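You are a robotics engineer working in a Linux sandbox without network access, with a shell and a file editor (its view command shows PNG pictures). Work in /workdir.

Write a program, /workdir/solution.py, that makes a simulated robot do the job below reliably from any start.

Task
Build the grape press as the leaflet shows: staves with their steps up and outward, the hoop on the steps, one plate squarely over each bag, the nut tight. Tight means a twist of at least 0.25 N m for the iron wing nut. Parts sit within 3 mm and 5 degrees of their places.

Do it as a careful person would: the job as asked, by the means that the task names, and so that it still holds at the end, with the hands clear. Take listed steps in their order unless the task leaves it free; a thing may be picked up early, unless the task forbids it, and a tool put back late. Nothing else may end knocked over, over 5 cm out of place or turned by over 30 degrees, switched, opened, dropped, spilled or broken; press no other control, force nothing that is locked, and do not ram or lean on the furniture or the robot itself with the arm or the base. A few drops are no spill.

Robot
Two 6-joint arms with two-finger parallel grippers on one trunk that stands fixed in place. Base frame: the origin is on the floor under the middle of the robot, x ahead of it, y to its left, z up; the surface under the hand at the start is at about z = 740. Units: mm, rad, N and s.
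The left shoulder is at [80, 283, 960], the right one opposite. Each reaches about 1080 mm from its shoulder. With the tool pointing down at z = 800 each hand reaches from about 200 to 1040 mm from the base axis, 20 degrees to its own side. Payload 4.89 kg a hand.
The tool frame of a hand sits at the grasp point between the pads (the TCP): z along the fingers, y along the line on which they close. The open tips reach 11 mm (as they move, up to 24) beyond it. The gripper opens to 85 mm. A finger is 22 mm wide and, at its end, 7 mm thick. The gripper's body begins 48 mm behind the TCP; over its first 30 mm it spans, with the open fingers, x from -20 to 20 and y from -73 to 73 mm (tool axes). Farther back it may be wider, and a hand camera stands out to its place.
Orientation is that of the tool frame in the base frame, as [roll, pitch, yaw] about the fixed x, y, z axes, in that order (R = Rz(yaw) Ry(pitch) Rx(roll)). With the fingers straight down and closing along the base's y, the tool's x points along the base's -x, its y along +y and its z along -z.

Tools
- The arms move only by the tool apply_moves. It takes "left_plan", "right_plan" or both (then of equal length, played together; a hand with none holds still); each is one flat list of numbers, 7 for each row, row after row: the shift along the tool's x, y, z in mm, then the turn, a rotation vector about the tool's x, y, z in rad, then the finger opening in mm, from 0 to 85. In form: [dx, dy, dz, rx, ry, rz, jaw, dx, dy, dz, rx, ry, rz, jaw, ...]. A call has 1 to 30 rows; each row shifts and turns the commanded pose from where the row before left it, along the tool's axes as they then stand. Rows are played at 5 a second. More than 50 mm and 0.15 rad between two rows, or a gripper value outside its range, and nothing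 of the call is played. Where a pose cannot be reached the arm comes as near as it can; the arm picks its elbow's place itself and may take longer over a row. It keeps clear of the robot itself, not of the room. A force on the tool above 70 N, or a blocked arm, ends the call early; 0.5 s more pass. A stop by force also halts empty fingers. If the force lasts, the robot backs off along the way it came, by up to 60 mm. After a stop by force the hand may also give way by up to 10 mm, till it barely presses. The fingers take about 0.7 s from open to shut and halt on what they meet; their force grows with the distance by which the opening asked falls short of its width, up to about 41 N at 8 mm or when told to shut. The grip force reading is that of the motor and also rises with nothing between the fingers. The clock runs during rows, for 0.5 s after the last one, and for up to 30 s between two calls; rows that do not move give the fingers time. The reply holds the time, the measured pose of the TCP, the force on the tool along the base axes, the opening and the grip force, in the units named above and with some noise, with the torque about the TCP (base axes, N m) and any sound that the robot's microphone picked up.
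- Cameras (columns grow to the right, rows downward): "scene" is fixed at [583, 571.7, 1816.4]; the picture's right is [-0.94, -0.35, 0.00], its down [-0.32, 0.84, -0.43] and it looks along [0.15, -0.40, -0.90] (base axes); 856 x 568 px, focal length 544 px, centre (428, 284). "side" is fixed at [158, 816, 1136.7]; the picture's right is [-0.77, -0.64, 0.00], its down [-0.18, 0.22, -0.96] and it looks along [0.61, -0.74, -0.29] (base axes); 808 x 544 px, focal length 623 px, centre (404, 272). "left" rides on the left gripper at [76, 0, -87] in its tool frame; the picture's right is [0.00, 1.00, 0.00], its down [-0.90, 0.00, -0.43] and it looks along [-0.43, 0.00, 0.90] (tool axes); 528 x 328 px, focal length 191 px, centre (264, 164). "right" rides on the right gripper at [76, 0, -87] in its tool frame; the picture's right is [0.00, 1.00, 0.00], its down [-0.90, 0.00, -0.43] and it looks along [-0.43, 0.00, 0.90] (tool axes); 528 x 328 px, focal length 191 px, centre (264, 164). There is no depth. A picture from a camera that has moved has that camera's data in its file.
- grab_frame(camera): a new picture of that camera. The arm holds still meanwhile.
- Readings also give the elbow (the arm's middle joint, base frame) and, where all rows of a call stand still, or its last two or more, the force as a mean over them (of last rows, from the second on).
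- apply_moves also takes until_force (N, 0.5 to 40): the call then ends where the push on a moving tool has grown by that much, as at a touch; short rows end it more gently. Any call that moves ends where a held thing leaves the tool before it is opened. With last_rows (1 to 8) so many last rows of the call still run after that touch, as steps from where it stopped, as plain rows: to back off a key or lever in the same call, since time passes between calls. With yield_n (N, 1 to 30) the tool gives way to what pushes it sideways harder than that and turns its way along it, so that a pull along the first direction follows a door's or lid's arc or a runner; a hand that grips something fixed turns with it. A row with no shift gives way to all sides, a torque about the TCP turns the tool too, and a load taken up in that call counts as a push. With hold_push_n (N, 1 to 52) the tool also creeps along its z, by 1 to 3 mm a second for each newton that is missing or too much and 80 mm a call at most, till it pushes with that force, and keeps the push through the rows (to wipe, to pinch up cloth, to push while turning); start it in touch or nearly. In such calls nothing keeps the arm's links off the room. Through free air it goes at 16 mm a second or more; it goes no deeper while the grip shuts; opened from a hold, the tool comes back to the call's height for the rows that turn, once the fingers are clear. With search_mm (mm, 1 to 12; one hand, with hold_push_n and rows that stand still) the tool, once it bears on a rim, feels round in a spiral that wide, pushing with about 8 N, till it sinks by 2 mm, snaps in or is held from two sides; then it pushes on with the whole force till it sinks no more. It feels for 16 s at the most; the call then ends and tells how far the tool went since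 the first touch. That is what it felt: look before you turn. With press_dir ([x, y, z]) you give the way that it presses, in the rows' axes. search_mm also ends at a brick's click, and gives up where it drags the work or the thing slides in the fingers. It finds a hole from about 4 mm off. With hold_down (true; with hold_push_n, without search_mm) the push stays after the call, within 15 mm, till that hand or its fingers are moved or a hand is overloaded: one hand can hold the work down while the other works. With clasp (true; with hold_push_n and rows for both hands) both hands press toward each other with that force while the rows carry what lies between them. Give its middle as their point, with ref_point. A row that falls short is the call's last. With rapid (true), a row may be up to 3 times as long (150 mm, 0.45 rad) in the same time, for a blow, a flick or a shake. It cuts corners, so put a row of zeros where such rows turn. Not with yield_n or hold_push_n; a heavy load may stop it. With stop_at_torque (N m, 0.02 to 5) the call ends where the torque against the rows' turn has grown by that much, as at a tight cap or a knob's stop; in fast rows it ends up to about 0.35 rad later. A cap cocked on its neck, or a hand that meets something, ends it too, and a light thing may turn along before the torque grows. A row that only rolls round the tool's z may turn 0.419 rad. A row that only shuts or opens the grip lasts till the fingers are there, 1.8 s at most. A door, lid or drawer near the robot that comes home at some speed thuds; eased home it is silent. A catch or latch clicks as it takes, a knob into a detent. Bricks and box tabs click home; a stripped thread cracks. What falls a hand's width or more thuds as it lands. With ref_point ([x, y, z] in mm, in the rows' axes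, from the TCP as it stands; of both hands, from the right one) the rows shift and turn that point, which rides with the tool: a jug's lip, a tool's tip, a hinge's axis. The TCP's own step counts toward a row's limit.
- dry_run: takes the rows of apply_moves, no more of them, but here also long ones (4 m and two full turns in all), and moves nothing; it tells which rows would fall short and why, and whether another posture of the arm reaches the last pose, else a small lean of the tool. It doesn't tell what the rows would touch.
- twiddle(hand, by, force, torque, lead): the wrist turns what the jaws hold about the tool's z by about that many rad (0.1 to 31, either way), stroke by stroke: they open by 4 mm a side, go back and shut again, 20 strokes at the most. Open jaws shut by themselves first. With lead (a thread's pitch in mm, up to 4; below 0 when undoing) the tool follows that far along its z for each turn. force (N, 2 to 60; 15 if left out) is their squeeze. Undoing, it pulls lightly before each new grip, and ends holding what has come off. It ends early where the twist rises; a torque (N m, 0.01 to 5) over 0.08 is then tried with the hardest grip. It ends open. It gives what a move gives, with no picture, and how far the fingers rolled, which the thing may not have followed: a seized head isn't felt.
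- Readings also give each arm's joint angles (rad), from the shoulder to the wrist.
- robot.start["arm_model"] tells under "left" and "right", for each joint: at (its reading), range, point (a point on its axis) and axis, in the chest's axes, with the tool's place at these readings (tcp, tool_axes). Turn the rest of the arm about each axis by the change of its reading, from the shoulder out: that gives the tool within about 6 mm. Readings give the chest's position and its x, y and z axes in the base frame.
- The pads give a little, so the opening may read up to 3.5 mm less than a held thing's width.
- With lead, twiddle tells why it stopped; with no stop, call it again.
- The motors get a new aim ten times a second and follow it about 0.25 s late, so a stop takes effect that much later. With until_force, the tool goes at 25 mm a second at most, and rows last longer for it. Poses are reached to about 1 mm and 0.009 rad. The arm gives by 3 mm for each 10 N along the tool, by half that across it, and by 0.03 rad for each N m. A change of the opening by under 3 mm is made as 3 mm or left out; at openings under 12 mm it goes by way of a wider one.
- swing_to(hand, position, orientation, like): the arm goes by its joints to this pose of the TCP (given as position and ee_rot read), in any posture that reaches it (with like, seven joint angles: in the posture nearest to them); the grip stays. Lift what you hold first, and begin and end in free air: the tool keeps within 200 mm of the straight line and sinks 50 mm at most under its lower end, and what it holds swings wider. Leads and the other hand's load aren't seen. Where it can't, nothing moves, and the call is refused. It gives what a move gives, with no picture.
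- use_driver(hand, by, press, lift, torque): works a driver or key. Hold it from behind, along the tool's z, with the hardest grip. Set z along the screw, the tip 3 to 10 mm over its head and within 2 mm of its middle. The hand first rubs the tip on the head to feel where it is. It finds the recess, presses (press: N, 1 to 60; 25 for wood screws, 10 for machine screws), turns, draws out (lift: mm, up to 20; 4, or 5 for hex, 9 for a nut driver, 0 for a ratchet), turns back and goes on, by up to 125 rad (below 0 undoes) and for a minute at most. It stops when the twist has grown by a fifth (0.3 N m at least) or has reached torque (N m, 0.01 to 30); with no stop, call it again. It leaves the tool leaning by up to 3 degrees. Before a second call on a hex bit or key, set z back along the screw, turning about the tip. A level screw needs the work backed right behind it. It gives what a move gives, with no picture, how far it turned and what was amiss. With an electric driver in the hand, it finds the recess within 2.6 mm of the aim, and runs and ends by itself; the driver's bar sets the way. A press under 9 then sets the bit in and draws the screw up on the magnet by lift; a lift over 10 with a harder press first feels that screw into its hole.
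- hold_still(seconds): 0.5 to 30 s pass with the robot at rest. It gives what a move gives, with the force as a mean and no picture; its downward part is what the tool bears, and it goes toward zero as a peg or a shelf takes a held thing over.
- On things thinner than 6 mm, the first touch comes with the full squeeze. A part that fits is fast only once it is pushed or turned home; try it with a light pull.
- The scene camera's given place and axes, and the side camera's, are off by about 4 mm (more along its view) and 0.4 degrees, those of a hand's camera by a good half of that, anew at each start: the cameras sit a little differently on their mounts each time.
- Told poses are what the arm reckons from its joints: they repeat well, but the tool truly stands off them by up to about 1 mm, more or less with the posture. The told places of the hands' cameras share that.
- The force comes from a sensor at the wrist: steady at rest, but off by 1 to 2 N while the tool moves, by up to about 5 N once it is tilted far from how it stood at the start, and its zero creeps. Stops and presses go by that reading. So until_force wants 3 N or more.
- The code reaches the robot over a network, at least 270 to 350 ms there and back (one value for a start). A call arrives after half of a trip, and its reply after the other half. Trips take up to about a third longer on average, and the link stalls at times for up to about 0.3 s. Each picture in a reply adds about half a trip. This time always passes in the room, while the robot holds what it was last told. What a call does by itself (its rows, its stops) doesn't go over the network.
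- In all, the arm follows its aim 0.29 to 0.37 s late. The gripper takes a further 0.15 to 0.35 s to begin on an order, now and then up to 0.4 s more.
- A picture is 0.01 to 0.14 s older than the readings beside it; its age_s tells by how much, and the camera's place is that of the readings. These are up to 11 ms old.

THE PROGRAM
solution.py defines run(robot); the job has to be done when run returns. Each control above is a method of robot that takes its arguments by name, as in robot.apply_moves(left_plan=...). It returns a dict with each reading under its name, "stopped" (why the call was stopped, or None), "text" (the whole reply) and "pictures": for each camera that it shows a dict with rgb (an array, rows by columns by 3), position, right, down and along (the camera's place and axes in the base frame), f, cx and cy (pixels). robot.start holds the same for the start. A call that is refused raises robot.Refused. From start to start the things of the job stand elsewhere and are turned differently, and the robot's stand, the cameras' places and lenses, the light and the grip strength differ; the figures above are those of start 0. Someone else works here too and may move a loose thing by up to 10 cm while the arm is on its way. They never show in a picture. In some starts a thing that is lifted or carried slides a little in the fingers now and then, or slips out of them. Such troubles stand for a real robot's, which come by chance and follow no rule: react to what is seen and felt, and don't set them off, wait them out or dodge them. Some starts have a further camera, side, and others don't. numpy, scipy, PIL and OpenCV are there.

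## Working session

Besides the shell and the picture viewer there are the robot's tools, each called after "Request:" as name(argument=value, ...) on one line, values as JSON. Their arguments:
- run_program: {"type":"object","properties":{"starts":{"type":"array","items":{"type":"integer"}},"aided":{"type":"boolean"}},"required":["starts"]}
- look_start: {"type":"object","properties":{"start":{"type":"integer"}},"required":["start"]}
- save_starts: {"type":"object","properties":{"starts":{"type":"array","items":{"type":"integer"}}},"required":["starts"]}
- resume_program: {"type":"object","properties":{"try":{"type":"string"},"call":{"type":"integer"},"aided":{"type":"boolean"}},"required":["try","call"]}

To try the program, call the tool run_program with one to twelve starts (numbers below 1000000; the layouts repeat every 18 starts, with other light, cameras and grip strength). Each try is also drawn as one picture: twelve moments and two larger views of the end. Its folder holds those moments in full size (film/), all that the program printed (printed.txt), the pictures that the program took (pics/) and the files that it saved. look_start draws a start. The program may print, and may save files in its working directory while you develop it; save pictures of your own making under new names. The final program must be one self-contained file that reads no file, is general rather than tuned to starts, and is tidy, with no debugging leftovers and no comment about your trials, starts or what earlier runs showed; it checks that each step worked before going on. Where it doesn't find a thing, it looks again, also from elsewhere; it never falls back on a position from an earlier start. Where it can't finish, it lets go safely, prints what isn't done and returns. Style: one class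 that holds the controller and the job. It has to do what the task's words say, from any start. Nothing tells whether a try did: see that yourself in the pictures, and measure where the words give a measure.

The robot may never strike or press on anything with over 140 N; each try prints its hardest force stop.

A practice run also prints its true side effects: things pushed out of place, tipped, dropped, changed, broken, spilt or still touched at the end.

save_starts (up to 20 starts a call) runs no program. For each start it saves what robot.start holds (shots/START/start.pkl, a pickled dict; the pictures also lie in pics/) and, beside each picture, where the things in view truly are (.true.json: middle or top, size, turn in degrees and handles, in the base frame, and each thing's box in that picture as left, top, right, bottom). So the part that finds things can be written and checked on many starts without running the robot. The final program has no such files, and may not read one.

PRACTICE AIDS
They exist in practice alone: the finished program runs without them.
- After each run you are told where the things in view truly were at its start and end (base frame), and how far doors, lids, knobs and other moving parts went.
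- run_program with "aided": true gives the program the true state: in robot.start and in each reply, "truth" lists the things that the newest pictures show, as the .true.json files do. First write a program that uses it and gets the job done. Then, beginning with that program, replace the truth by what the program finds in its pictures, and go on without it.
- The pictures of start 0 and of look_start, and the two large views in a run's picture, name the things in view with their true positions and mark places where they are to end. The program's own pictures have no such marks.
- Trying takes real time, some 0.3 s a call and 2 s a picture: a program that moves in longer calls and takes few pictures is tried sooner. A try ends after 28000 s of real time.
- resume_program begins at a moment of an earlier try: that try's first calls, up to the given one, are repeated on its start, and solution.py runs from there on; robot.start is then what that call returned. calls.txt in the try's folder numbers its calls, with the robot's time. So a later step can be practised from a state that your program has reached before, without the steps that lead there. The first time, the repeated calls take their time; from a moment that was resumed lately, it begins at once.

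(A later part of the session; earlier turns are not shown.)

```bash
cd /workdir && cat src/e_job.py
```

```text
# ---------------------------------------------------------------- the job

# Where a hand looks from: ahead of the press, to its own side, over the table, and its yaw.
SURVEY_POSES = ((-60, 430, 370, 0), (-10, 190, 370, 0), (-60, 0, 235, 1.0), (-60, 0, 235, -1.7),
                (-60, 0, 235, -2.95), (-60, 0, 150, -0.3))
SWEEP_POSES = ((-100, 400, 270), (60, 430, 300), (60, 200, 300), (-100, 180, 270))


class PressBuilder:
    """Drives the two arms and builds the press; a step that fails raises RuntimeError."""

    def __init__(self, robot):
        self.robot, self.reading = robot, dict(robot.start)
        self.troubles = (RuntimeError, ValueError, robot.Refused)
        self.chance = np.random.default_rng(0)
        self.arm_error, self.camera_error = dict.fromkeys(HANDS, np.eye(4)), {}
        self.aim = {hand: self.tool(hand) for hand in HANDS}
        self.jaw = dict.fromkeys(HANDS, 85)
        self.mount = {hand: inv(self.tool(hand)) @ make_view(robot.start["pictures"][hand]).told
                      for hand in HANDS}
        self.things, self.places, self.press, self.table = [], [], None, None
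        # The move whose hand is at a part; the same move while the hand holds that part.
        self.move, self.load = None, None
        # Whether the staves in the press may have been knocked since they were last seen.
        self.shaken = False

    # ------------------------------------------------------------ what is known

    def others(self, *left_out):
        return [thing for thing in self.things if all(thing is not other for other in left_out)]

    def known(self, *left_out):
        return [thing for thing in self.others(*left_out) if not thing.lost]

    def with_staves(self, rack):
        return [rack] + [thing for thing in self.things if thing.rack is rack]

    def missing(self, kind):
        return PARTS[kind].count - sum(thing.kind == kind for thing in self.things)

    def bounds(self):
        """The corners of the area in which things are searched for."""
        middle = self.press.pose[:2, 3]
        return middle - (230, 640), middle + (520, 640)

    def beyond_table(self, points):
        """How far the points lie outside the part of the table that things stood on."""
        return (points[..., :2] @ self.table[:, :2].T + self.table[:, 2]).max(axis=-1)

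    def open_places(self, *kinds):
        return [place for place in self.places if place.kind in kinds
                and all(thing.place is not place for thing in self.things)]

    def note_place(self, thing, tolerance):
        """Tells whether a part sits in an open place, and notes it."""
        for place in self.open_places(thing.kind):
            for goal in place.goals:
                if sits_at(thing, goal, tolerance):
                    thing.place = place
                    if thing.kind == "stave":
                        thing.pose = goal
                    return True
        return False

    # ------------------------------------------------------------ moving

    def tool(self, hand):
        turn = Rotation.from_euler("xyz", self.reading[hand + "_ee_rot"])
        return self.arm_error[hand] @ frame(self.reading[hand + "_position"], turn.as_rotvec())

    def play(self, hand, poses, **options):
        """Moves through the poses, a row each; tells why it stopped early, if it did."""
        for first in range(0, len(poses), 30):
            rows, aim = [], self.aim[hand]
            for pose in poses[first:first + 30]:
                step, aim = inv(aim) @ pose, pose
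                rows += [*step[:3, 3], *turn_of(step), self.jaw[hand]]
            plan = {hand + "_plan": [float(value) for value in rows]}
            self.reading.update(self.robot.apply_moves(**plan, **options))
            self.aim[hand], stopped = aim, self.reading["stopped"]
            if stopped:
                self.resume(hand)
            if self.load:
                self.check_load(stopped)
            if stopped:
                return stopped
        return None

    def check_load(self, stopped):
        load, thing = self.load, self.load.thing
        thing.pose = self.tool(load.hand) @ load.offset
        width = self.reading[load.hand + "_gripper_width"]
        if width < 1 or "left the tool" in (stopped or ""):
            self.load = None
            thing.pose = lifted(thing.pose, -max(hover(thing, relief(self.others(thing))), 0))
            raise RuntimeError(f"the {thing.kind} slipped out of the fingers")
        if abs(width - load.held_width) > 2.5:
            load.held_width = width
            raise RuntimeError(f"the {thing.kind} shifted in the fingers")

    def resume(self, hand):
        """Brings the tracked aim, which rows only shift, in line with where the hand rests."""
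        off = inv(self.aim[hand]) @ self.tool(hand)
        shift, turn = off[:3, 3], turn_of(off)
        self.aim[hand] = self.aim[hand] @ frame(shift * (1 if norm(shift) > 1.2 else 0.5),
                                                turn * (1 if norm(turn) > 0.014 else 0.2))

    def line(self, hand, goal, speed=20.0, **options):
        """Moves straight to the goal, by at most speed mm a row."""
        start = self.aim[hand]
        distance, angle = gap(start, goal)
        count = int(max(distance / speed, angle / 0.1) * 1.4) + 1
        shares = np.arange(1, count + 1) / count
        shares -= 0.06 * np.sin(2 * PI * shares)
        return self.play(hand, [blend(start, goal, share) for share in shares] + [goal], **options)

    def set_jaw(self, hand, opening):
        self.jaw[hand] = opening
        self.play(hand, [self.aim[hand]])
        return self.reading[hand + "_gripper_width"]

    def travel(self, hand, goal):
        """Goes to the goal on a clear way, with what the hand holds."""
        load = self.load if self.load and self.load.hand == hand else None
        cloud = gripper(load.width if load else self.jaw[hand]).cloud
        if load:
            sunk = inv(goal) @ lifted(goal, -PARTS[load.thing.kind].sag) @ load.offset
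            held = thinned(load.thing.shape.cloud, 4)
            cloud = np.vstack([cloud, apply(load.offset, held[::2]), apply(sunk, held)])

        def risk(tools):
            """A load is carried low and well inside the table, so that a fall does no harm."""
            if not load:
                return np.zeros(1)
            middles = (tools @ load.offset)[:, :3] @ (*load.thing.shape.middle, 1)
            return ((1 + 3 * ramp(self.beyond_table(middles), -60, 20))
                    * ramp(middles[:, 2] - TABLE, 40, 240))

        layers = relief(self.others(load.thing) if load else self.things)
        legs = route(hand, self.aim[hand], goal, layers, cloud, risk)
        if legs is None:
            raise RuntimeError("there is no clear way for the arm")
        for leg in legs:
            poses = paced(hand, leg, 36 if load else 45)
            stopped = self.play(hand, poses + poses[-1:] * (leg is legs[-1]))
            if stopped:
                raise RuntimeError(f"the arm was stopped: {stopped}")
        self.resume(hand)

    def park(self, hand):
        rest = pointing_down((430, 480 * SIDE[hand], TABLE + 370))
        if gap(self.aim[hand], rest)[0] > 5:
            self.travel(hand, rest)

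    def reach(self, hand, goal):
        """Takes the other hand out of the way, and this one to the goal."""
        self.park(OTHER[hand])
        self.travel(hand, goal)

    # ------------------------------------------------------------ looking

    def view_of(self, camera, picture):
        """A picture with its camera's true place, and with the robot masked out."""
        view = make_view(picture)
        view.camera = camera
        for hand in HANDS:
            solids = gripper(int(np.clip(self.reading[hand + "_gripper_width"], 0, 85))).solids
            tool = self.tool(hand)
            if hand == camera:
                view.tool, view.told = tool, tool @ self.mount[hand]
                view.pose = view.told @ self.camera_error.get(hand, np.eye(4))
                mask_out(view, view.free, [apply(tool, solid) for solid in solids[:12]],
                         2 if hand in self.camera_error else 5)
            else:
                balls = postures(hand, joints_for(hand, [tool])[0])[1][0]
                mask_out(view, view.free, [apply(tool, solid) for solid in solids]
                         + [ball + 68 * BALL for ball in balls], 3)
        return view

    def look(self, camera):
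        return self.view_of(camera, self.robot.grab_frame(camera=camera)["pictures"][camera])

    def look_from(self, hand, pose):
        self.reach(hand, pose)
        return self.look(hand)

    def look_over(self):
        """A view of the table from above, with both arms out of the way."""
        for hand in HANDS:
            self.park(hand)
        return self.look("scene")

    def sweep(self, turn):
        """Views of the whole table by both hands, which are turned by that angle."""
        layers, middle, views = relief(self.things), self.press.pose[:3, 3], []
        for hand in HANDS:
            side, self.jaw[hand] = SIDE[hand], 85
            poses = np.array([pointing_down(middle + (ahead, aside * side, height), turn * side)
                              for ahead, aside, height in SWEEP_POSES])
            clear = tool_room(hand, poses, layers, gripper(85).cloud) >= 20
            views += [self.look_from(hand, pose) for pose in poses[clear]]
        return views + [self.look_over()]

    def look_round(self, spot, turn):
        """Views of a spot from up to four sides, by the hand that sees it best."""
        layers, plans = relief(self.things), []
        around = spot + 30 * BALL[BALL[:, 2] > -0.3]
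        choices = box((-0.3, -0.1, 0.1, 0.35), (150, 210), (0, -0.5, 0.5))
        for hand in HANDS:
            merit, poses = 0.1 * (SIDE[hand] * spot[1] > 0), []
            for side in circle(4) + turn:
                tools = np.array([pointing_down(spot, side + off) @ frame(turn=(0, lean, 0))
                                  @ frame((36, 0, -away)) for lean, away, off in choices])
                merits = 0.5 - choices[:, 0] / 2 - choices[:, 1] / 600 - np.abs(choices[:, 2]) / 5
                fine = np.flatnonzero((tool_room(hand, tools, layers, gripper(85).cloud) >= 32)
                                      & (tools[:, 2, 3] > spot[2] + 120))
                for index in fine:
                    eye = (tools[index] @ self.mount[hand])[:3, 3]
                    merits[index] += in_sight(eye, around, self.things).mean()
                if len(fine):
                    merit += merits[fine].max()
                    poses.append(tools[fine[merits[fine].argmax()]])
            poses.sort(key=lambda pose: joints_for(hand, [pose])[0][0, 5])
            plans.append((merit, hand, poses))
        _, hand, poses = max(plans, key=lambda plan: plan[0])
        self.jaw[hand] = 85
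        return [self.look_from(hand, pose) for pose in poses]

    # ------------------------------------------------------------ finding things

    def find_press(self, views):
        """The rough pose of the press; where the views don't show it, the hands look afresh."""
        for ahead in (550, 750, None):
            score, pose = search(views, model("rim"), [57], (400, -400), (1100, 400), [0])[0]
            if score > 0.3:
                return pose
            if ahead:
                views = [self.look_from(hand, pointing_down((ahead, 150 * SIDE[hand], TABLE + 370)))
                         for hand in HANDS] + [self.look_over()]
        raise RuntimeError("no press is to be seen")

    def measure_press(self, hand):
        """Fits the press, and the place of a hand's camera, to views from all round it."""
        side, fixed = SIDE[hand], self.things[:2]
        for nearer in (0, 25, -25):
            middle = self.press.pose[:3, 3]
            poses = [pointing_down(middle + (ahead - nearer, aside * side, height), yaw * side)
                     for ahead, aside, height, yaw in SURVEY_POSES]
            views = [self.look_from(hand, pose) for pose in poses]
            _, pose = search(views, model("rim"), [57], middle[:2] - 150, middle[:2] + 150, [0])[0]
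            for thing in fixed:
                thing.pose = pose
            error = calibrate(views, fixed)
            print("calibrated", hand, round(rate(views, fixed, []), 2), self.press.pose[:2, 3], yaw_of(self.press.pose), error[:3, 3])  #D
            if rate(views, fixed, []) > 0.4:
                self.camera_error[hand] = error
                return views
        raise RuntimeError("the press is not to be made out")

    def find(self, kind, views):
        """Adds the missing things of a kind that the views show."""
        part, found = PARTS[kind], []
        play = (8, 8, 0, 0, 0, 0.15 * (len(part.yaws) > 1))
        rest = [unexplained(view, self.things) for view in views]
        for score, pose in search(rest, model(kind), part.cuts, *self.bounds(), part.yaws,
                                  part.count + 2):
            hand = "left" if pose[1, 3] > self.press.pose[1, 3] else "right"
            near = [view for view in views if view.camera == hand]
            groups = [[make_thing(kind, pose)]]
            if kind == "rack" and score > 0.5:
                groups = [full_rack(pose @ yawed(turn)) for turn in (0, PI)]
            found += [(score + fit_pose(near, group, self.things, play).share, group)
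                      for group in groups]
        print("find", kind, *[round(m, 2) for m, _ in sorted(found, key=lambda item: -item[0])])  #D
        for merit, group in sorted(found, key=lambda item: -item[0]):
            if merit > part.merit and self.missing(kind) and all(
                    gap(group[0].pose, thing.pose)[0] > 30 for thing in self.things):
                self.things += group

    def survey(self):
        """Finds the press, calibrates both hand cameras on it, and finds all other things."""
        views = [self.view_of(*item) for item in self.robot.start["pictures"].items()]
        pose = self.find_press(views)
        self.press, clutter = make_thing("press", pose), make_thing("clutter", pose)
        self.things = [self.press, make_thing("spindle", pose), clutter]
        views = [view for view in views if view.camera not in HANDS] + self.measure_press("left")
        by_left = self.press.pose
        right_views = self.measure_press("right")
        # Both arms must agree on where the press is.
        self.arm_error["right"] = error = frame((by_left - self.press.pose)[:3, 3])
        self.aim["right"] = error @ self.aim["right"]
        for item in right_views + self.things[:2]:
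            item.pose = error @ item.pose
        views += right_views + [self.look_over()]
        for turn in (0.5, -0.5, None):
            self.things = self.others(clutter)
            for kind in PARTS:
                if self.missing(kind) > 0:
                    self.find(kind, views)
< truncated lines 302-516 >
...      """Lifts the load straight up till it hangs free."""
        hand, thing = self.load.hand, self.load.thing
        rise = headroom(thing, thing.pose, relief(self.others(thing)))
        self.line(hand, lifted(self.aim[hand], LIFT), 10)
        if rise > LIFT + 2:
            self.line(hand, lifted(self.aim[hand], rise - LIFT))

    def pick(self, move):
        hand, thing, back = move.hand, move.thing, frame((0, 0, -BACK_OFF))
        self.jaw[hand] = min(move.opening + SPARE, 85)
        if not self.confirm(self.look_from(hand, thing.pose @ move.grip @ back), thing):
            raise RuntimeError(f"the {thing.kind} is not where it was")
        tool = thing.pose @ move.grip
        self.line(hand, tool @ back @ frame((0, 0, 8)))
        self.move = move
        thing.balked.append(tool)
        if self.line(hand, tool, until_force=8):
            raise RuntimeError(f"the fingers met something on the way to the {thing.kind}")
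        move.held_width = self.set_jaw(hand, 0)
        if not max(move.width - 5, 1) < move.held_width < move.width + (3 if move.final else 6):
            raise RuntimeError(f"the fingers did not close on the {thing.kind}")
        # The pads bring the part to the middle between them.
        move.offset = inv(self.tool(hand)) @ thing.pose
        move.offset[1, 3] = inv(move.grip)[1, 3]
        thing.rack, thing.views, thing.balked, thing.astray = None, [], [], True
        self.load = move
        self.hoist()

    def inspect_load(self, view):
        """Corrects how the held thing sits between the pads; tells whether it was made out."""
        load, thing = self.load, self.load.thing
        thing.pose = taken = view.tool @ load.offset
        pads = view.tool @ frame((0, 0, finger_tip(load.width) - 8))
        firm = (0.3, 0.4, 0.5, 0.0005, 0.007, 0.002)
        tries = [(frame((0, 0, -drop)), firm, FINE, 0.05 * (drop == 0)) for drop in range(0, 18, 3)]
        if thing.kind == "stave":
            # Slid down to its bevelled end, a stave tips towards a pad.
            slack, drops = (0.3, 0.4, 1.5, 0.03, 0.007, 0.002), (0, 4, 8, 11)
            turns = box((-0.09, -0.03, 0.03, 0.09), [0], [0])
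        else:
            slack, drops = (3, 0.4, 3, 0.02, 0.08, 0.04), (0, 6)
            turns = box([0], np.arange(-8, 9) * 0.08, [0])
        tries += [(lifted(about(pads, turn=turn), -drop), slack, NEAR, -0.06)
                  for turn in turns for drop in drops]
        fit = best_fit([view], [thing], self.known(thing), tries, pads)
        d = inv(pads) @ thing.pose @ inv(load.offset) @ inv(view.tool) @ pads  #D
        print("inspect", thing.kind, round(fit.share, 2), d[:3, 3], np.degrees(turn_of(d)), " ".join(f"{q.merit*100:.0f}" for q in fit.fits[:6]), round(max(q.merit for q in fit.fits[6:]), 2))  #D
        if fit.share > 0.35:
            slide = inv(pads) @ thing.pose @ inv(taken) @ pads
            slide[1, 3] = 0
            load.offset = inv(view.tool) @ pads @ slide @ inv(pads) @ taken
        thing.pose = view.tool @ load.offset
        return fit.share > 0.35

    def press_shift(self, view):
        """How far the press is seen to stand from where it is known to be."""
        group = [make_thing(thing.kind, thing.pose) for thing in self.things[:2]]
        fit_pose([view], group, self.things[2:], (0.15, 0.15, 0, 0, 0, 0), reaches=(2.5, 1.5))
        return group[0].pose @ inv(self.press.pose)

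    def seat(self):
        """Carries the held part over its place in the press and lowers it into it."""
        load = self.load
        hand, kind = load.hand, load.thing.kind
        short = HOOP_SLIDE if kind == "hoop" else 0
        force, leeway = (13, 8) if kind == "stave" else (8, 5)
        for _ in range(4):
            over = lifted(load.goal, load.rise) @ inv(load.offset)
            if not joints_for(hand, [over, lifted(over, -load.rise)])[1].all():
                break
            distance, angle = gap(self.aim[hand], over)
            if distance > 4 or angle > 0.05:
                self.travel(hand, over)
            view, before = self.look(hand), load.offset
            if not self.inspect_load(view):
                raise RuntimeError(f"the {kind} has slid in the fingers")
            if gap(before, load.offset)[1] > 0.06:
                continue
            goal = self.press_shift(view) @ load.goal
            tool = goal @ inv(load.offset)
            self.line(hand, lifted(tool, 14 if short else load.rise - 2), 30)
            miss = frame((goal - self.tool(hand) @ load.offset)[:3, 3] * (0.7, 0.7, 0))
            self.play(hand, [miss @ self.aim[hand]])
            self.line(hand, miss @ lifted(tool, 0 if short else -10), until_force=force)
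            print("seat height", round((self.tool(hand) - tool)[2, 3], 2), "end", (inv(goal) @ self.tool(hand) @ load.offset)[:3, 3])  #D
            if (self.tool(hand) - tool)[2, 3] < leeway:
                load.thing.pose = lifted(goal, -short)
                return
            self.line(hand, lifted(tool, load.rise))
            if short:
                break
        raise RuntimeError(f"the {kind} does not go into its place")

    def set_down(self):
        """Carries the held thing over its spot on the table and lowers it till it stands."""
        load = self.load
        tool = load.goal @ inv(load.offset)
        self.travel(load.hand, lifted(tool, load.rise))
        self.line(load.hand, lifted(tool, -10), until_force=5)
        load.thing.pose = load.goal

    def release(self):
        """Opens the hand that is at a thing, and takes it clear."""
        move, self.move, self.load = self.move, None, None
        hand, layers = move.hand, relief(self.others(move.thing))
        self.set_jaw(hand, max(move.opening, self.jaw[hand]))
        ways = [self.aim[hand] @ frame((0, 0, -BACK_OFF)), lifted(self.aim[hand], BACK_OFF),
                self.aim[hand] @ frame((0, 0, -BACK_OFF / 2))]
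        margins = tool_room(hand, np.array(ways), layers, gripper(self.jaw[hand]).cloud)
        self.line(hand, ways[np.minimum(margins, 2).argmax()])

    def put_aside(self):
        """Sets the held thing on a free spot of the table; tells whether there is one."""
        load = self.load
        layers = relief(self.others(load.thing))
        if headroom(load.thing, load.thing.pose, layers, 0) > 5:
            self.hoist()
        self.inspect_load(self.look(load.hand))
        held = Record(hand=load.hand, width=load.width, opening=load.opening,
                      poses=np.array([inv(load.offset)]), costs=np.zeros(1))
        way = self.relay(load.thing, [held], layers)
        if way:
            load.goal, load.rise = way.goal, way.rise + 20
            self.set_down()
        return bool(way)

    def unload(self):
        """Frees the hand after a step went wrong, without letting anything fall."""
        load = self.load
        if load:
            load.setbacks += 1
            if load.setbacks > 3 or not self.put_aside():
                aim = self.aim[load.hand]
                self.line(load.hand, lifted(aim, TABLE - aim[2, 3]), until_force=5)
        self.release()

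    def drag(self, thing):
        """Slides a part that no grip takes into the open, with shut fingers on its top."""
        layers, thing.lost, thing.balked = relief(self.others(thing)), True, []
        ways = [(cost + 3 * ramp(self.beyond_table(middle_of(thing) + shift), -40, 40), shift)
                for cost, shift in ways_out(thing, layers) if thing.astray]
        for _, shift in sorted(ways, key=lambda way: way[0])[:16:2]:
            hand, tool = fingertip_on(thing, shift, layers)
            if hand:
                break
        else:
            raise RuntimeError(f"no grip takes the {thing.kind}")
        print("DRAG", thing.kind, hand, shift, tool[:3, 3], tool[:3, 2])  #D
        self.jaw[hand] = 0
        self.reach(hand, lifted(tool, LIFT))
        self.line(hand, lifted(tool, -6), until_force=5)
        self.line(hand, lifted(self.aim[hand], -1.5))
        self.line(hand, frame(shift) @ self.aim[hand], until_force=14)
        self.line(hand, lifted(self.aim[hand], LIFT))
        thing.pose, self.shaken = frame(shift) @ thing.pose, True

    def carry_out(self, move):
        """Makes a move; the thing counts as lost till it is seen where it was meant to go."""
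        thing = move.thing
        print("MOVE", thing.kind, move.hand, thing.pose[:3, 3], move.goal[:3, 3], "w", move.width, "grip", move.grip[:3, 3], move.grip[:3, 2], "cam", move.grip[:3, 0], "cost", round(move.cost, 2), round(move.rise), move.final)  #D
        thing.lost, last_stave = True, len(self.open_places("stave")) == 1
        self.pick(move)
        if move.final:
            self.seat()
        else:
            self.set_down()
        self.release()
        self.shaken = last_stave or thing.kind == "hoop"
        if self.confirm(self.look(move.hand), thing):
            thing.lost = move.final and not self.note_place(thing, 1.8)

    def advance(self, place):
        """Makes one move towards filling a place."""
        thing, move = self.choose(place)
        if move and (len(thing.balked) < 2 or tilt_of(thing.pose) < 0.1):
            self.carry_out(move)
        else:
            self.drag(thing)

    def assemble(self):
        """Fills the places in their order, and mends what goes wrong on the way."""
        fewest, patience = np.inf, 0
        while True:
            left = self.open_places(*ORDER)
            if len(left) < fewest:
                fewest, patience = len(left), 40
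            patience -= 1
            if patience < 0:
                raise RuntimeError("the work makes no headway")
            lost = [thing for thing in self.things if thing.lost]
            try:
                if self.move:
                    self.shaken = True
                    self.unload()
                elif lost:
                    self.locate(max(lost, key=lambda thing: ORDER.index(thing.kind)))
                elif self.shaken and len(self.open_places("stave", "hoop", "plate")) > 1:
                    self.review()
                elif left:
                    self.advance(left[0])
                else:
                    return
            except self.troubles as trouble:
                print(f"Trying again, as {trouble}.")
                patience -= 1

    # ------------------------------------------------------------ the nut

    def screw(self, hand, angle, step, **options):
        """Turns the hand by the angle, by at most step a row, and follows the thread."""
        parts = np.linspace(0, angle, int(angle / step) + 2)[1:]
        self.play(hand, [self.aim[hand] @ frame((0, 0, PITCH * part / (2 * PI)), (0, 0, part))
                         for part in parts], **options)

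    def stroke(self, hand, nut, tool):
        """Grips the nut and turns it by up to half a turn; tells the twist that it reached."""
        def spin():
            return joints_for(hand, [self.aim[hand]])[0][0, 5]

        def twist():
            return self.reading[hand + "_wrist_torque"][2] - at_rest

        self.line(hand, lifted(tool, 30))
        self.move = Record(hand=hand, thing=nut, opening=42)
        if self.line(hand, tool, until_force=6):
            raise RuntimeError("the fingers met something on the way to the nut")
        at_rest = self.reading[hand + "_wrist_torque"][2]
        if not 27 < self.set_jaw(hand, 0) < 35:
            raise RuntimeError("the fingers did not close on the nut")
        offset, height = inv(self.tool(hand)) @ nut.pose, nut.pose[2, 3] - TABLE
        if height > NUT_LOOSE - 1.5:
            self.line(hand, lifted(tool, -1.5))
        end = max(spin() - PI, -SPIN_LIMIT)
        step, limit = (0.4, 0.3) if height > NUT_TIGHT + 2.5 else (0.11, 0.15)
        self.screw(hand, spin() - end, step, stop_at_torque=limit)
        print("twist", round(twist(), 2), "spin", round(spin(), 2))  #D
        while spin() > end + 0.02 and twist() < TWIST:
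            self.screw(hand, min(0.07, spin() - end), 0.04)
            print("twist", round(twist(), 2), "spin", round(spin(), 2))  #D
        turned = self.tool(hand) @ offset
        nut.pose = frame((*nut.pose[:2, 3], turned[2, 3]), (0, 0, yaw_of(turned)))
        return twist()

    def tighten(self, nut):
        """Turns the nut down the spindle till it is tight on the block."""
        def wound_back():
            tools = [nut.pose @ yawed(turn) @ grip for turn in (0, PI)]
            joints, fine = joints_for(hand, tools)
            return tools[np.where(fine, joints[:, 5], -PI).argmax()]

        grip = pointing_down((0, 0, 7 + finger_tip(32)), PI / 2)
        over = pointing_down(self.press.pose[:3, 3] + (0, 0, NUT_LOOSE + 80))
        hand = max(HANDS, key=lambda hand: joints_for(hand, [over])[0][0, 2])
        nut.pose = frame((*self.press.pose[:2, 3], nut.pose[2, 3]), (0, 0, yaw_of(nut.pose)))
        twist = 0.0
        for _ in range(26):
            self.jaw[hand] = 42
            view = self.look_from(hand, lifted(wound_back(), 38))
            tries = [(about(nut.pose, turn=(0, 0, turn)), (0, 0, 2, 0, 0, 0.2), NEAR, 0)
                     for turn in circle(20)[:10]]
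            best_fit([view], [nut], self.others(nut), tries, nut.pose)
            print("nut", round(rate([view], [nut], self.others(nut)), 2), round(nut.pose[2, 3] - TABLE, 2), round(np.degrees(yaw_of(nut.pose))))  #D
            if twist >= TWIST and nut.pose[2, 3] < TABLE + NUT_TIGHT + 2:
                return
            try:
                if gap(self.aim[hand], wound_back())[1] > 0.3:
                    self.travel(hand, lifted(wound_back(), 38))
                twist = self.stroke(hand, nut, wound_back())
            except self.troubles as trouble:
                print(f"Trying again, as {trouble}.")
            if self.move:
                self.release()
        raise RuntimeError("the nut is not tight")

    # ------------------------------------------------------------ the whole job

    def withdraw(self):
        """Puts down what a hand still holds, and takes both hands clear."""
        for _ in range(5):
            with suppress(*self.troubles):
                if self.move:
                    self.unload()
        for hand in HANDS:
            with suppress(*self.troubles):
                self.park(hand)

    def build(self):
        try:
            self.survey()
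            self.assemble()
            self.tighten(next(thing for thing in self.things if thing.kind == "nut"))
            print("The press is built and the nut is tight.")
        except self.troubles as trouble:
            left = Counter(place.kind for place in self.open_places(*ORDER))
            print(f"Stopped, as {trouble}. Not done:",
                  *(f"placing {count} x {kind}," for kind, count in left.items()),
                  "tightening the nut." if self.places else "the whole job.")
        finally:
            self.withdraw()


def run(robot):
    PressBuilder(robot).build()
```

```bash
cd /workdir && sed -n 300,520p src/e_job.py
```

```text
                if self.missing(kind) > 0:
                    self.find(kind, views)
            if turn is None or not any(self.missing(kind) > 0 for kind in PARTS):
                break
            self.things.append(clutter)
            views = self.sweep(turn)
        for kind in ("rack", *ORDER):
            if self.missing(kind) > 0:
                raise RuntimeError(f"a {kind} is nowhere to be seen")
        feet = np.vstack([apply(thing.pose, thing.shape.cloud)[:, :2] for thing in self.things])
        self.table = ConvexHull(feet).equations
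        self.places = [make_place(kind, [self.press.pose @ goal for goal in goals])
                       for kind in ORDER for goals in places(kind)]

    def confirm(self, view, thing):
        """Corrects a resting thing's pose from a close view; tells whether it is there."""
        group = self.with_staves(thing.rack) if thing.rack else [thing]
        views, play = [view], (3, 3, 0, 0, 0, 0.06 * (thing.kind != "block"))
        if tilt_of(thing.pose) > 0.01:
            views, play = thing.views + views, (2, 2, 2, 0.04, 0.04, 0.04)
        before = [member.pose for member in group]
        tries = [(np.eye(4), play, FINE, 0.03), (np.eye(4), play, WIDE, 0)]
        tries += [(frame(3.5 * yawed(angle)[:3, 0]), play, FINE, 0) for angle in circle(4)]
        best_fit(views, group, self.known(*group), tries)
        print("confirm", thing.kind, round(rate([view], [thing], self.known(thing)), 2), np.round(gap(before[0], group[0].pose), 3))  #D
        if rate([view], [thing], self.known(thing)) > 0.45:
            return True
        for member, pose in zip(group, before):
            member.pose = pose
        return False

    def identify(self, thing, views, guesses):
        """Fits the thing from each guess of (score, pose); keeps the best and tells its share."""
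        def doubt():
            return 0.3 * (hover(thing, layers) > 6) + 0.2 * overlaps(thing, others)

        others, play = self.known(thing), (4, 4, 4, 0.1, 0.1, 0.1)
        layers = relief(others)
        tries = [(pose @ inv(thing.pose), play, NEAR, score / 3) for score, pose in guesses]
        best_fit(views, [thing], others, tries, doubt=doubt)
        for f, (score, _) in sorted(zip(best_fit.last, guesses), key=lambda f: -f[0].merit)[:4]: print("   guess", np.round([score, f.share, f.merit], 2), apply(f.poses[0], thing.shape.middle).round(1), f.poses[0][:3, 2], f.poses[0][:3, 0])  #D
        middle, back = thing.pose @ frame(thing.shape.middle), inv(thing.pose)
        flips = [about(middle, turn=turn) for turn in (np.zeros(3), *PI * np.eye(3))]
        tries = [(flip @ about(middle, turn=(0, 0, roll)), play, NEAR, 0) for flip in flips
                 for roll in (0, -0.7, 0.7)] + [(np.eye(4), play, FINE, 0.01)]
        tries += [(pose @ back, (4, 4, 0, 0, 0, 0.1), WIDE, 0.05)
                  for flip in flips for pose in lying_poses(thing, flip @ thing.pose)]
        fit = best_fit(views, [thing], others, tries, doubt=doubt)
        print("   flips", " ".join(f"{f.merit * 100:.0f}" for f in fit.fits))  #D
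        if thing.kind in ("bag", "hoop") and thing.pose[2, 2] < 0:
            # These two are the same either way up.
            thing.pose = thing.pose @ about(frame(thing.shape.middle * (0, 0, 1)), turn=(PI, 0, 0))
        if tilt_of(thing.pose) < 0.05:
            level = frame(middle_of(thing)) @ yawed(yaw_of(thing.pose)) @ frame(-thing.shape.middle)
            thing.pose = grounded(thing.shape, level) if level[2, 3] < TABLE + 3 else level
        return fit.share

    def follow_rack(self, rack, views):
        """Finds a rack again, with the staves in it, where it may have been moved."""
        group, part, play = self.with_staves(rack), PARTS["rack"], (8, 8, 0, 0, 0, 0.15)
        rest = [unexplained(view, self.known(*group)) for view in views]
        middle = rack.pose[:2, 3]
        found = search(rest, rack.shape, part.cuts, middle - 280, middle + 280, part.yaws, 2)
        tries = [(pose @ yawed(turn) @ inv(rack.pose), play, WIDE, 0)
                 for _, pose in found for turn in (0, PI)]
        best_fit(views, group, self.known(*group), tries + [(np.eye(4), play, FINE, 0.03)])

    def locate(self, thing):
        """Finds a thing again, however it lies: round where it was, and all over the table."""
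        def ground(points):
            return np.where(self.beyond_table(points) < 150, layers[0][map_cells(points)], 0)

        expected = thing.pose
        for attempt, turn in enumerate(np.arange(4) * 0.6 + self.chance.uniform(-0.4, 0.4)):
            layers, thing.pose = relief(self.known()), expected
            if attempt % 2:
                views, (low, high) = self.sweep(turn - 1), self.bounds()
                self.identify(thing, views, hunt(views, thing.shape, self.known(), (*low, TABLE),
                                                 (*high, TABLE + 130), 4.0, ground))
            spot = middle_of(thing)
            spot[2] = min(layers[2][map_cells(spot)] + 10, TABLE + 130)
            views = self.look_round(spot, turn)
            if thing.rack:
                self.follow_rack(thing.rack, views)
                expected, spot, thing.rack = thing.pose, middle_of(thing), None
                layers = relief(self.known())
            hints = [thing.pose] + [goal for place in self.open_places(thing.kind)
                                    for goal in place.goals[:2] if gap(goal, thing.pose)[0] < 60]
            low, high = (*(spot[:2] - 180), TABLE), (*(spot[:2] + 180), TABLE + 220)
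            guesses = hunt(views, thing.shape, self.known(), low, high, 2.5, ground)
            share = self.identify(thing, views, guesses + [(0.5, pose) for pose in hints])
            print("locate", thing.kind, round(share, 2), middle_of(thing), thing.pose[:3, 2], thing.pose[:3, 0], "spot", spot, "hover", round(hover(thing, layers), 1))  #D
            if share > 0.5:
                if norm((middle_of(thing) - spot)[:2]) < 110:
                    thing.views, thing.lost, thing.astray = views, False, True
                    self.note_place(thing, 2.2)
                    return
                expected = thing.pose
        thing.pose = expected
        raise RuntimeError(f"the {thing.kind} is nowhere to be seen")

    def review(self):
        """Looks whether the staves in the press still stand as they should."""
        staves = [thing for thing in self.things if thing.kind == "stave" and thing.place]
        views = staves and self.look_round(self.press.pose[:3, 3] + (0, 0, 100), PI / 4)
        firm, slack = (0.5, 0.5, 0.3, 0.005, 0.01, 0.01), (2, 2, 2, 0.05, 0.05, 0.05)
        for stave in staves:
            goal = stave.pose
            tries = [(np.eye(4), firm, FINE, 0.08)]
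            tries += [(about(goal, (0, 0, 3), (aside, out, 0)), slack, NEAR, 0)
                      for aside in (-0.1, 0, 0.1) for out in (-0.12, 0, 0.1, 0.2, 0.35)]
            fit = best_fit(views, [stave], self.known(stave), tries, goal)
            print("review", round(fit.share, 2), np.round([fit.fits[0].share, fit.fits[0].merit, fit.merit], 2), np.round(gap(goal, stave.pose), 3))  #D
            if fit.share > 0.35 and sits_at(stave, goal, 3.0):
                stave.pose = goal
            else:
                stave.place, stave.lost = None, True
        self.shaken = False

    # ------------------------------------------------------------ planning moves

    def free_spots(self, thing, layers):
        """Spots on the table with room for the thing, those near it and the robot first."""
        middle, outline = self.press.pose[:3, 3], thing.shape.cloud - thing.shape.middle
        size = max(norm(outline[:, :2], axis=1).max(), 30)
        spots = middle + box(range(-200, 301, 20), range(-560, 561, 20), [0])
        disc = lathe([(radius, 32) for radius in np.linspace(0, size, 6)], circle(16))
        inside = self.beyond_table(spots) < -size - 25
        spots = spots[inside & (room(layers, spots[:, None] + disc) >= 32)]
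        far = sum(weight * norm(spots - point, axis=1)
                  for weight, point in ((1, middle), (1, (450, 0, TABLE)), (2, middle_of(thing))))
        chosen = []
        for spot in spots[np.argsort(far)]:
            if all(norm(spot - other) > 70 for other in chosen):
                chosen.append(spot)
        return chosen[:12] + [apply(thing.home, thing.shape.middle * (1, 1, 0))]

    def relay(self, thing, families, layers):
        """A move to a spot on the table from which the thing's place is easier to reach, or None.

        The thing is set upright. Where no grip turns it that far, it is laid so that the
        next grip can, or else let go at a tilt.
        """
        def onward(attitudes, spot, rest):
            if attitudes is upright:
                move = transfer(takings(grips(thing.kind), thing, rest, layers), thing, rest,
                                self.open_places(thing.kind)[0].releases, layers)
                return move.cost if move else 50
            if attitudes is lying:
                move = transfer(takings(all_grips(thing.kind), thing, rest, layers), thing, rest,
                                rests(thing, spot, upright, layers), layers)
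                return move.cost if move else np.inf
            return self.chance.uniform(0, 2)

        upright = [np.eye(4)]
        lying = [frame(turn=turn_of(pose))
                 for pose in lying_poses(thing, grounded(thing.shape, thing.pose))]
        tilted = [[frame(turn=tilt * yawed(axis)[:3, 0]) for axis in circle(4)]
                  for tilt in (0.5, 1.0)]
        best, least, spots = None, np.inf, self.free_spots(thing, layers)
        for attitudes in (upright, lying, *tilted):
            for count, spot in enumerate(spots):
                if least < 50 and count >= 3:
                    break
                for rest in rests(thing, spot, attitudes, layers):
                    move = transfer(families, thing, thing.pose, [rest], layers)
                    if move and move.cost < least:
                        move.cost += onward(attitudes, spot, rest)
                        if move.cost < least:
                            best, least = move, move.cost
            if best:
                break
        return best

    def direct(self, things, place):
        """The cheapest move that takes one of the first few things into the place, or None."""
        moves = []
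        for thing in things:
            if len(moves) < 3 and tilt_of(thing.pose) < 0.35:
                layers = relief(self.others(thing))
                move = transfer(takings(grips(thing.kind), thing, thing.pose, layers), thing,
                                thing.pose, place.releases, layers)
                if move:
                    move.final = True
                    moves.append(move)
        return min(moves, key=lambda move: move.cost, default=None)

    def choose(self, place):
        """The part to move next towards filling a place, and its move if there is one.

        Parts that lie in the press before their turn come off first.
        """
        later, middle = ORDER[ORDER.index(place.kind) + 1:], self.press.pose[:3, 3]
        early = [thing for thing in self.things
                 if thing.kind in later and thing.pose[2, 3] > TABLE + FLOOR
                 and norm((middle_of(thing) - middle)[:2]) < 110]
        loose = [thing for thing in self.things if thing.kind == place.kind and not thing.place]
        loose.sort(key=lambda thing: (not thing.astray, gap(thing.pose, place.goals[0])[0]))
        if early:
            loose = [max(early, key=lambda thing: middle_of(thing)[2])]
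            loose[0].place = None
        for batch in [[thing] for thing in loose if thing.astray] or [loose]:
            move = None if early else self.direct(batch, place)
            if move:
                return move.thing, move
            for thing in batch:
                layers = relief(self.others(thing))
                families = takings(all_grips(thing.kind), thing, thing.pose, layers)
                move = families and self.relay(thing, families, layers)
                if move:
                    return thing, move
        return loose[0], None

    # ------------------------------------------------------------ picking and placing

    def hoist(self):
        """Lifts the load straight up till it hangs free."""
        hand, thing = self.load.hand, self.load.thing
        rise = headroom(thing, thing.pose, relief(self.others(thing)))
        self.line(hand, lifted(self.aim[hand], LIFT), 10)
        if rise > LIFT + 2:
```

```bash
cd /workdir && cat dev/base.py dev/t_plan.py dev/hook.py dev/snap.py dev/sum.sh dev/x_drop.py
```

```text
import pickle,sys,time,json,glob,os
exec(''.join(open(f).read() for f in sorted(glob.glob('/workdir/src/*.py'))))
np.set_printoptions(precision=2,suppress=True,linewidth=200)
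sys.path.insert(0,'/workdir/dev')
from eng import sheet
from geo import load
def tool_of(d,h): return frame(d[h+'_position'],Rotation.from_euler('xyz',d[h+'_ee_rot']).as_rotvec())
def start(s): return pickle.load(open(f'/workdir/shots/{s}/start.pkl','rb'))
def overlay(v,things,scale=3,crop=None,rot=True,others=()):
    im=cv2.resize(np.clip(v.image,0,255).astype(np.uint8),None,fx=scale,fy=scale,interpolation=cv2.INTER_CUBIC);allp=[]
    for t in things:
        m=match_edges(v,t,[o for o in list(things)+list(others) if o is not t],1.5)
        if not m: continue
        px=project(v,apply(t.pose,m.points));allp.append(px)
        for q,h,o in zip(px,m.hit,m.outline):
            cv2.circle(im,tuple(int(round(x*16)) for x in (q+.5)*scale-.5),14,((0,255,0) if o else (0,255,255)) if h else (255,0,255) if o else (255,255,0),-1,cv2.LINE_AA,4)
    if crop is True and allp:
        a=np.vstack(allp);crop=[*np.maximum(a.min(0)-12,0),*(a.max(0)+12)]
    if crop and crop is not True: im=im[int(crop[1]*scale):int(crop[3]*scale),int(crop[0]*scale):int(crop[2]*scale)]
    return im[::-1,::-1] if rot else im
class LazyPic(dict):
    def __missing__(s,k):
        if k!='rgb': raise KeyError(k)
        return cv2.imread(s['file'])[...,::-1].copy()
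def load_log(run):
    L=pickle.load(open(f'/workdir/runs/{run}/log.pkl','rb'))
    files={}
    for f in sorted(glob.glob(f'/workdir/runs/{run}/pics/*.png'),key=lambda f:int(os.path.basename(f).split('_')[0])):
        files.setdefault(os.path.basename(f)[:-4].split('_')[1],[]).append((f,np.array(json.load(open(f[:-3]+'json'))['position'])))
    for name,kw,d in L:
        if isinstance(d,str): continue
        for c,p in d['pictures'].items():
            k=[i for i,(f,pos) in enumerate(files.get(c,[])) if np.abs(pos-p['position']).max()<0.06]
            if k: d['pictures'][c]=LazyPic(p,file=files[c].pop(k[0])[0])
    return L
class Replay:
    class Refused(Exception): pass
    def __init__(s,run,at=0):
        s.L=load_log(run);s.start=s.L[0][2];s.n=at
    def __getattr__(s,name):
        def g(**kw):
            s.n+=1
            assert s.L[s.n][0]==name,(s.n,s.L[s.n][0],name)
            return s.L[s.n][2]
        return g
def views_of(run,b=None):
    r=Replay(run);b=b or PressBuilder(r);vs=[]
    for n,(name,kw,d) in enumerate(r.L):
        if isinstance(d,str): continue
        b.reading.update(d)
        for c,p in d['pictures'].items():
            v=b.view_of(c,p);v.n=n;v.rgb=p['rgb'];vs.append(v)
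    return b,vs
def truth(s):
    return json.load(open(glob.glob(f'/workdir/shots/{s%18}/pics/*scene.true.json')[0]))
def world(run):
    f=f'/workdir/dev/cache_{run}.pkl'
    if os.path.exists(f):
        b=PressBuilder.__new__(PressBuilder);restore(b,pickle.load(open(f,'rb')));b.troubles=(RuntimeError,);vars(b).setdefault('load',None);vars(b).setdefault('move',None);return b
    r=Replay(run);b=PressBuilder(r)
    pics=[(n,kw['camera']) for n,(name,kw,d) in enumerate(r.L) if name=='grab_frame']
    def look(c):
        n,cc=pics.pop(0);assert cc==c;b.reading.update(r.L[n-1][2]);return b.view_of(c,r.L[n][2]['pictures'][c])
    b.travel=lambda *a:None;b.look=look;b.survey();del b.travel,b.look
    pickle.dump(snapshot(b),open(f,'wb'));return b
exec(open('/workdir/dev/snap.py').read())
_L={}
def at_look(run,n):
    "controller state just before look call n, and that view"
    if run not in _L: _L.clear();_L[run]=Replay(run)
    r=_L[run];b=PressBuilder.__new__(PressBuilder);restore(b,open(f'/workdir/runs/{run}/look_{n:04d}.pkl','rb').read())
    name,kw,d=r.L[n];assert name=='grab_frame';c=kw['camera'];v=b.view_of(c,d['pictures'][c]);v.rgb=d['pictures'][c]['rgb'];return b,v
def locate_case(run,n):
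    "state and the views of the locate whose last look is the last one up to call n"
    txt=open(f'/workdir/runs/{run}/printed.txt').read()
    first=max(int(l.split()[-1]) for l in txt.splitlines() if l.startswith('==== LOCATE') and int(l.split()[-1])<n)
    fs=[int(f[-8:-4]) for f in sorted(glob.glob(f'/workdir/runs/{run}/look_*.pkl'))];fs=[k for k in fs if first<k<=n][-4:]
    vs=[]
    for k in fs: b,v=at_look(run,k);vs.append(v)
    t=max([t for t in b.things if t.lost],key=lambda t:ORDER.index(t.kind))
    return b,t,vs
def state_at(run,n):
    fs=[f for f in sorted(glob.glob(f'/workdir/runs/{run}/state_*.pkl')) if int(f[-8:-4])>=n]
    b=PressBuilder.__new__(PressBuilder);restore(b,open(fs[0],'rb').read());b.troubles=(RuntimeError,);return b
def show(vs,things,at,others=(),size=55,sc=3.6):
    ims=[]
    for v in vs:
        c=project(v,np.array([at],float))[0];c=np.clip(c,size,np.array([528,328])-size)
        ims.append(overlay(v,things,sc,(c[0]-size,c[1]-size,c[0]+size,c[1]+size),rot=False,others=others))
    return ims
def pic_of(run,name):
    f=f'/workdir/runs/{run}/pics/{name}';p=json.load(open(f+'.json'));p['rgb']=cv2.imread(f+'.png')[...,::-1].copy();return p
def bare_view(run,name,width):
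    "view of a hand camera from the picture files alone"
    hand=name.split('_')[1];v=make_view(pic_of(run,name));v.camera=hand
    mount=frame((76,0,-87));mount[:3,:3]=np.column_stack([(0,1,0),(-np.cos(0.4445),0,-np.sin(0.4445)),(-np.sin(0.4445),0,np.cos(0.4445))])
    v.tool=v.told@inv(mount);mask_out(v,v.free,[apply(v.tool,s) for s in gripper(width).solids[:12]],4);return v
def from_pics(run):
    "controller after the survey, from picture files alone; b.pic(name,width) gives a view"
    names=[os.path.basename(f)[:-4] for f in sorted(glob.glob(f'/workdir/runs/{run}/pics/*.png'),key=lambda f:int(os.path.basename(f).split('_')[0]))]
    st=dict(pictures={n[4:]:pic_of(run,n) for n in names if n[:3]=='000'})
    def put(d,h,tool,w): d[h+'_position']=tool[:3,3];d[h+'_ee_rot']=Rotation.from_matrix(tool[:3,:3]).as_euler('xyz');d[h+'_gripper_width']=w
    for h in HANDS: put(st,h,bare_view(run,'000_'+h,85).tool,85)
    b=PressBuilder(Record(start=st,Refused=KeyError));todo=[n for n in names if n[:3]!='000']
    def pic(name,w=85):
        c=name.split('_')[1]
        for h in HANDS: put(b.reading,h,bare_view(run,name,85).tool if h==c else pointing_down((430,480*SIDE[h],TABLE+370)),w if h==c else 85)
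        return b.view_of(c,pic_of(run,name))
    f=f'/workdir/dev/pcache_{run}.pkl'
    if os.path.exists(f): restore(b,pickle.load(open(f,'rb')))
    else:
        b.travel=lambda *a:None;b.look=lambda c:pic(todo.pop(0));b.survey();del b.travel,b.look;pickle.dump(snapshot(b),open(f,'wb'))
    b.pic=pic;return b
def fill(b,*kinds):
    for p in b.open_places(*kinds):
        t=[t for t in b.things if t.kind==p.kind and not t.place][0];t.place=p;t.pose=p.goals[0];t.rack=None
exec(open('/workdir/dev/base.py').read())
for run in sys.argv[1:]:
    t0=time.time();b=world(run);print(run,len(b.things),f'{time.time()-t0:.0f}s');rises={}
    for place in b.places:
        t0=time.time()
        for _ in range(3):
            m=b.choose(place)[1];g=m.grip;t=m.thing;L=relief(b.others(t));up=headroom(t,t.pose,L)
            rises.setdefault(t.kind,set()).add((round(up),round(m.rise)))
            off=inv(g);cloud=np.vstack([gripper(m.width).cloud,apply(inv(m.goal@g)@lifted(m.goal@g,-PARTS[t.kind].sag)@off,thinned(t.shape.cloud,4))])
            legs=route(m.hand,lifted(t.pose@g,up),lifted(m.goal@g,m.rise),L,cloud,lambda t:np.zeros(1))
            if m.cost>4.5 or _ or not m.final or not legs or t.kind=='hoop': print('  ',t.kind,m.hand,t.pose[:2,3].round(),m.goal[:2,3].round(),'w',m.width,g[:3,3].round(),g[:3,2],f'{m.cost:.2f} {time.time()-t0:.1f}s','' if m.final else 'RELAY','NO ROUTE' if not legs else len(legs))
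            t.pose=m.goal;t.rack=None;t.astray=True
            if m.final: t.place=place;break
    print('  ',rises)
    hoop=[t for t in b.things if t.kind=='hoop'][0]
    for t in b.things:
        if t.kind in('plate','block','nut'): t.place=None;t.pose=t.home
    st=[t for t in b.things if t.kind=='stave'][0];st.place=None
    t0=time.time();m=b.choose(b.open_places(*ORDER)[0])[1];print('   off:',m.thing.kind,m.hand,m.width,m.goal[:3,3],m.cost,f'{time.time()-t0:.1f}s')

# ---- dev hook
import pickle as _pk, time as _time, traceback as _tb
np.set_printoptions(precision=2,suppress=True,linewidth=200)
class _Spy:
    def __init__(s,r):
        s.r=r;s.start=r.start;s.Refused=r.Refused;s.n=0;s.log=[];s.owner=None;s.t0=_time.time()
        s.keep('start',{},r.start)
    def keep(s,name,kw,o):
        d={k:v for k,v in o.items() if k!='pictures'}
        d['pictures']={c:{k:v for k,v in p.items() if k!='rgb'} for c,p in o.get('pictures',{}).items()}
        s.log.append((name,kw,d))
    def __getattr__(s,name):
        f=getattr(s.r,name)
        def g(**kw):
            s.n+=1
            try: o=f(**kw)
            except s.Refused as e:
                print(f'#{s.n} REFUSED {name} {e}');s.log.append((name,kw,str(e)));raise
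            s.keep(name,kw,o)
            if name!='grab_frame' and name!='dry_run':
                h='left' if 'left_plan' in kw or kw.get('hand')=='left' else 'right'
                n=len(kw.get(h+'_plan',[]))//7;opt={k:v for k,v in kw.items() if 'plan' not in k}
                extra=[l for l in o['text'].splitlines() if (l.split(':')[0] not in s.start or l.startswith('sound')) and 'joints allow' not in l]
                print(f"#{s.n} t{o['t']:.0f} {h[0]} n{n}",np.array(o[h+'_position']).round(1),'F',o[h+'_force'],'w',o[h+'_gripper_width'],o[h+'_grasp_force'],opt or '',o['stopped'] or '',' | '.join(extra)[:260])
            else: print(f'#{s.n} {name}',kw.get('camera',''))
            return o
        return g
_choose=PressBuilder.choose
def _snap_choose(self,place):
    n=self.robot.n;open(f'state_{n:04d}.pkl','wb').write(snapshot(self));print('==== STEP',place.kind,'after call',n)
    return _choose(self,place)
PressBuilder.choose=_snap_choose
_look=PressBuilder.look
def _snap_look(self,camera):
    if self.table is not None: open(f'look_{self.robot.n+1:04d}.pkl','wb').write(snapshot(self))
    return _look(self,camera)
PressBuilder.look=_snap_look
_locate=PressBuilder.locate
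def _say_locate(self,thing):
    print('==== LOCATE',thing.kind,'after call',self.robot.n);return _locate(self,thing)
PressBuilder.locate=_say_locate
_run=run
def run(robot):
    spy=_Spy(robot)
    try: (globals().get('dev_run') or _run)(spy)
    except Exception: _tb.print_exc(file=__import__('sys').stdout)
    finally:
        _pk.dump(spy.log,open('log.pkl','wb'))
        print('real time',round(_time.time()-spy.t0),'cpu',round(_time.process_time()))
        print(' '*2500)

import pickle as _pk, io as _io
KINDS_=('press','spindle','stave','rack','bag','hoop','plate','block','nut','leaflet','jug')
def snapshot(b):
    ids={id(model(k)):k for k in KINDS_}
    class P(_pk.Pickler):
        def persistent_id(s,o): return ids.get(id(o))
    f=_io.BytesIO();d={k:v for k,v in vars(b).items() if k not in('robot','troubles') and not callable(v)}
    saved=[(t,t.views) for t in b.things]
    for t in b.things: t.views=[]
    d['reading']={k:v for k,v in d['reading'].items() if k!='pictures'}
    P(f).dump(d)
    for t,v in saved: t.views=v
    return f.getvalue()
def restore(b,data):
    class U(_pk.Unpickler):
        def persistent_load(s,k): return model(k)
    vars(b).update(U(_io.BytesIO(data)).load())
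    for t in b.things:
        for k,v in dict(home=t.pose,place=None,lost=False,astray=False,balked=[]).items(): vars(t).setdefault(k,v)
    vars(b).setdefault('arm_error',dict.fromkeys(HANDS,np.eye(4)));vars(b).setdefault('chance',np.random.default_rng(0));vars(b).setdefault('shaken',False)
    if not vars(b).get('places'): b.places=[Record(kind=k,goals=[b.press.pose@g for g in gs]) for k in ORDER for gs in places(k)]
    for p in b.places: p.releases=[lifted(g,HOOP_SLIDE*(p.kind=='hoop')) for g in p.goals]
#!/bin/bash
# short account of the tries of a batch
for d in /workdir/runs/$1*; do echo "== $(basename $d): $(grep -c '^MOVE' $d/printed.txt) moves, $(grep -o '^#[0-9]* t[0-9]*' $d/printed.txt | tail -1), $(grep '^real time' $d/printed.txt)"
awk '/^#[0-9]/{n=$1} /^Trying|^locate|Trouble|Error|^Not|^The |^Stopped/{print "   " n, substr($0,1,170)}' $d/printed.txt | head -${2:-14}; grep '^twist' $d/printed.txt | tail -1 | cut -c1-12 | tr '\n' ' '; grep '^nut' $d/printed.txt | tail -1; done

# ---- injected slips early in the carry; what can't be recovered is skipped
def dev_run(robot):
    b=PressBuilder(robot);rng=np.random.default_rng(int(abs(robot.start['left_position'][0])*10+_time.time())%100000)
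    play,seat,drag,locate=b.play,b.seat,b.drag,b.locate
    def my_seat():
        t=b.load.thing;h=b.load.hand
        if rng.random()<DROP[t.kind] and getattr(t,'drops',0)<1:
            rows=[];b.play=lambda h,p,**o:rows.extend(p);aim=dict(b.aim);res=b.resume;b.resume=lambda h:None
            try: b.travel(h,lifted(b.load.goal,b.load.rise)@inv(b.load.offset))
            finally: b.play=play;b.resume=res;b.aim=aim
            k=max(1,int(len(rows)*rng.uniform(0.1,1.0)**1.5));t.drops=1
            play(h,rows[:k-1]);load,b.load=b.load,None;b.jaw[h]=min(load.width+8,85);play(h,rows[k-1:k]*1);b.jaw[h]=0;play(h,[b.aim[h]])
            t.pose=b.tool(h)@load.offset;b.load=load
            print('The dev drop',t.kind,f'{k}/{len(rows)} at',(middle_of(t)-b.press.pose[:3,3]).round())
            b.check_load('left the tool')
        return seat()
    def skip(t,why):
        print('The dev skip',t.kind,why,(middle_of(t)-b.press.pose[:3,3]).round(),t.pose[:3,2])
        if t.kind in('hoop','bag','stave'): p=b.open_places(t.kind)[0];b.places=[q for q in b.places if q is not p];t.kind='jug';t.lost=False
        else: raise KeyError('dev end')
    def my_drag(t):
        t.nogrip=getattr(t,'nogrip',0)+1
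        if t.nogrip>4: return skip(t,'no grip')
        return drag(t)
    def my_locate(t):
        try: return locate(t)
        except RuntimeError as e:
            if 'nowhere' in str(e): skip(t,'unseen');t.pose=lifted(t.pose,-500)
            raise
    b.seat,b.drag,b.locate=my_seat,my_drag,my_locate
    b.tighten=lambda nut:None
    try: b.build()
    except KeyError: pass
DROP=dict(bag=0.25,stave=0.15,hoop=0.8,plate=0.6,block=0.7,nut=0.8)
```

```bash
cd /workdir && nproc && (time python dev/t_plan.py 007_start0) 2>&1 | tail -30
```

```text
2
007_start0 25 1s
   stave right [ 814. -110.] [824.  19.] w 8 [ -3.  -0. 104.] [ 0.  0. -1.] 0.62 0.7s  NO ROUTE
   hoop left [768. 419.] [750.  -1.] w 27 [ -0. -92.  29.] [ 0.  0. -1.] 1.32 0.3s  2
   {'bag': {(32, 32)}, 'stave': {(35, 33), (71, 33)}, 'hoop': {(47, 51)}, 'plate': {(32, 111)}, 'block': {(32, 71)}, 'nut': {(32, 33)}}
   off: hoop left 27 [767.87 419.33 740.  ] 2.3827015527324114 1.4s

real	0m11.076s
user	0m11.142s
sys	0m0.480s
```

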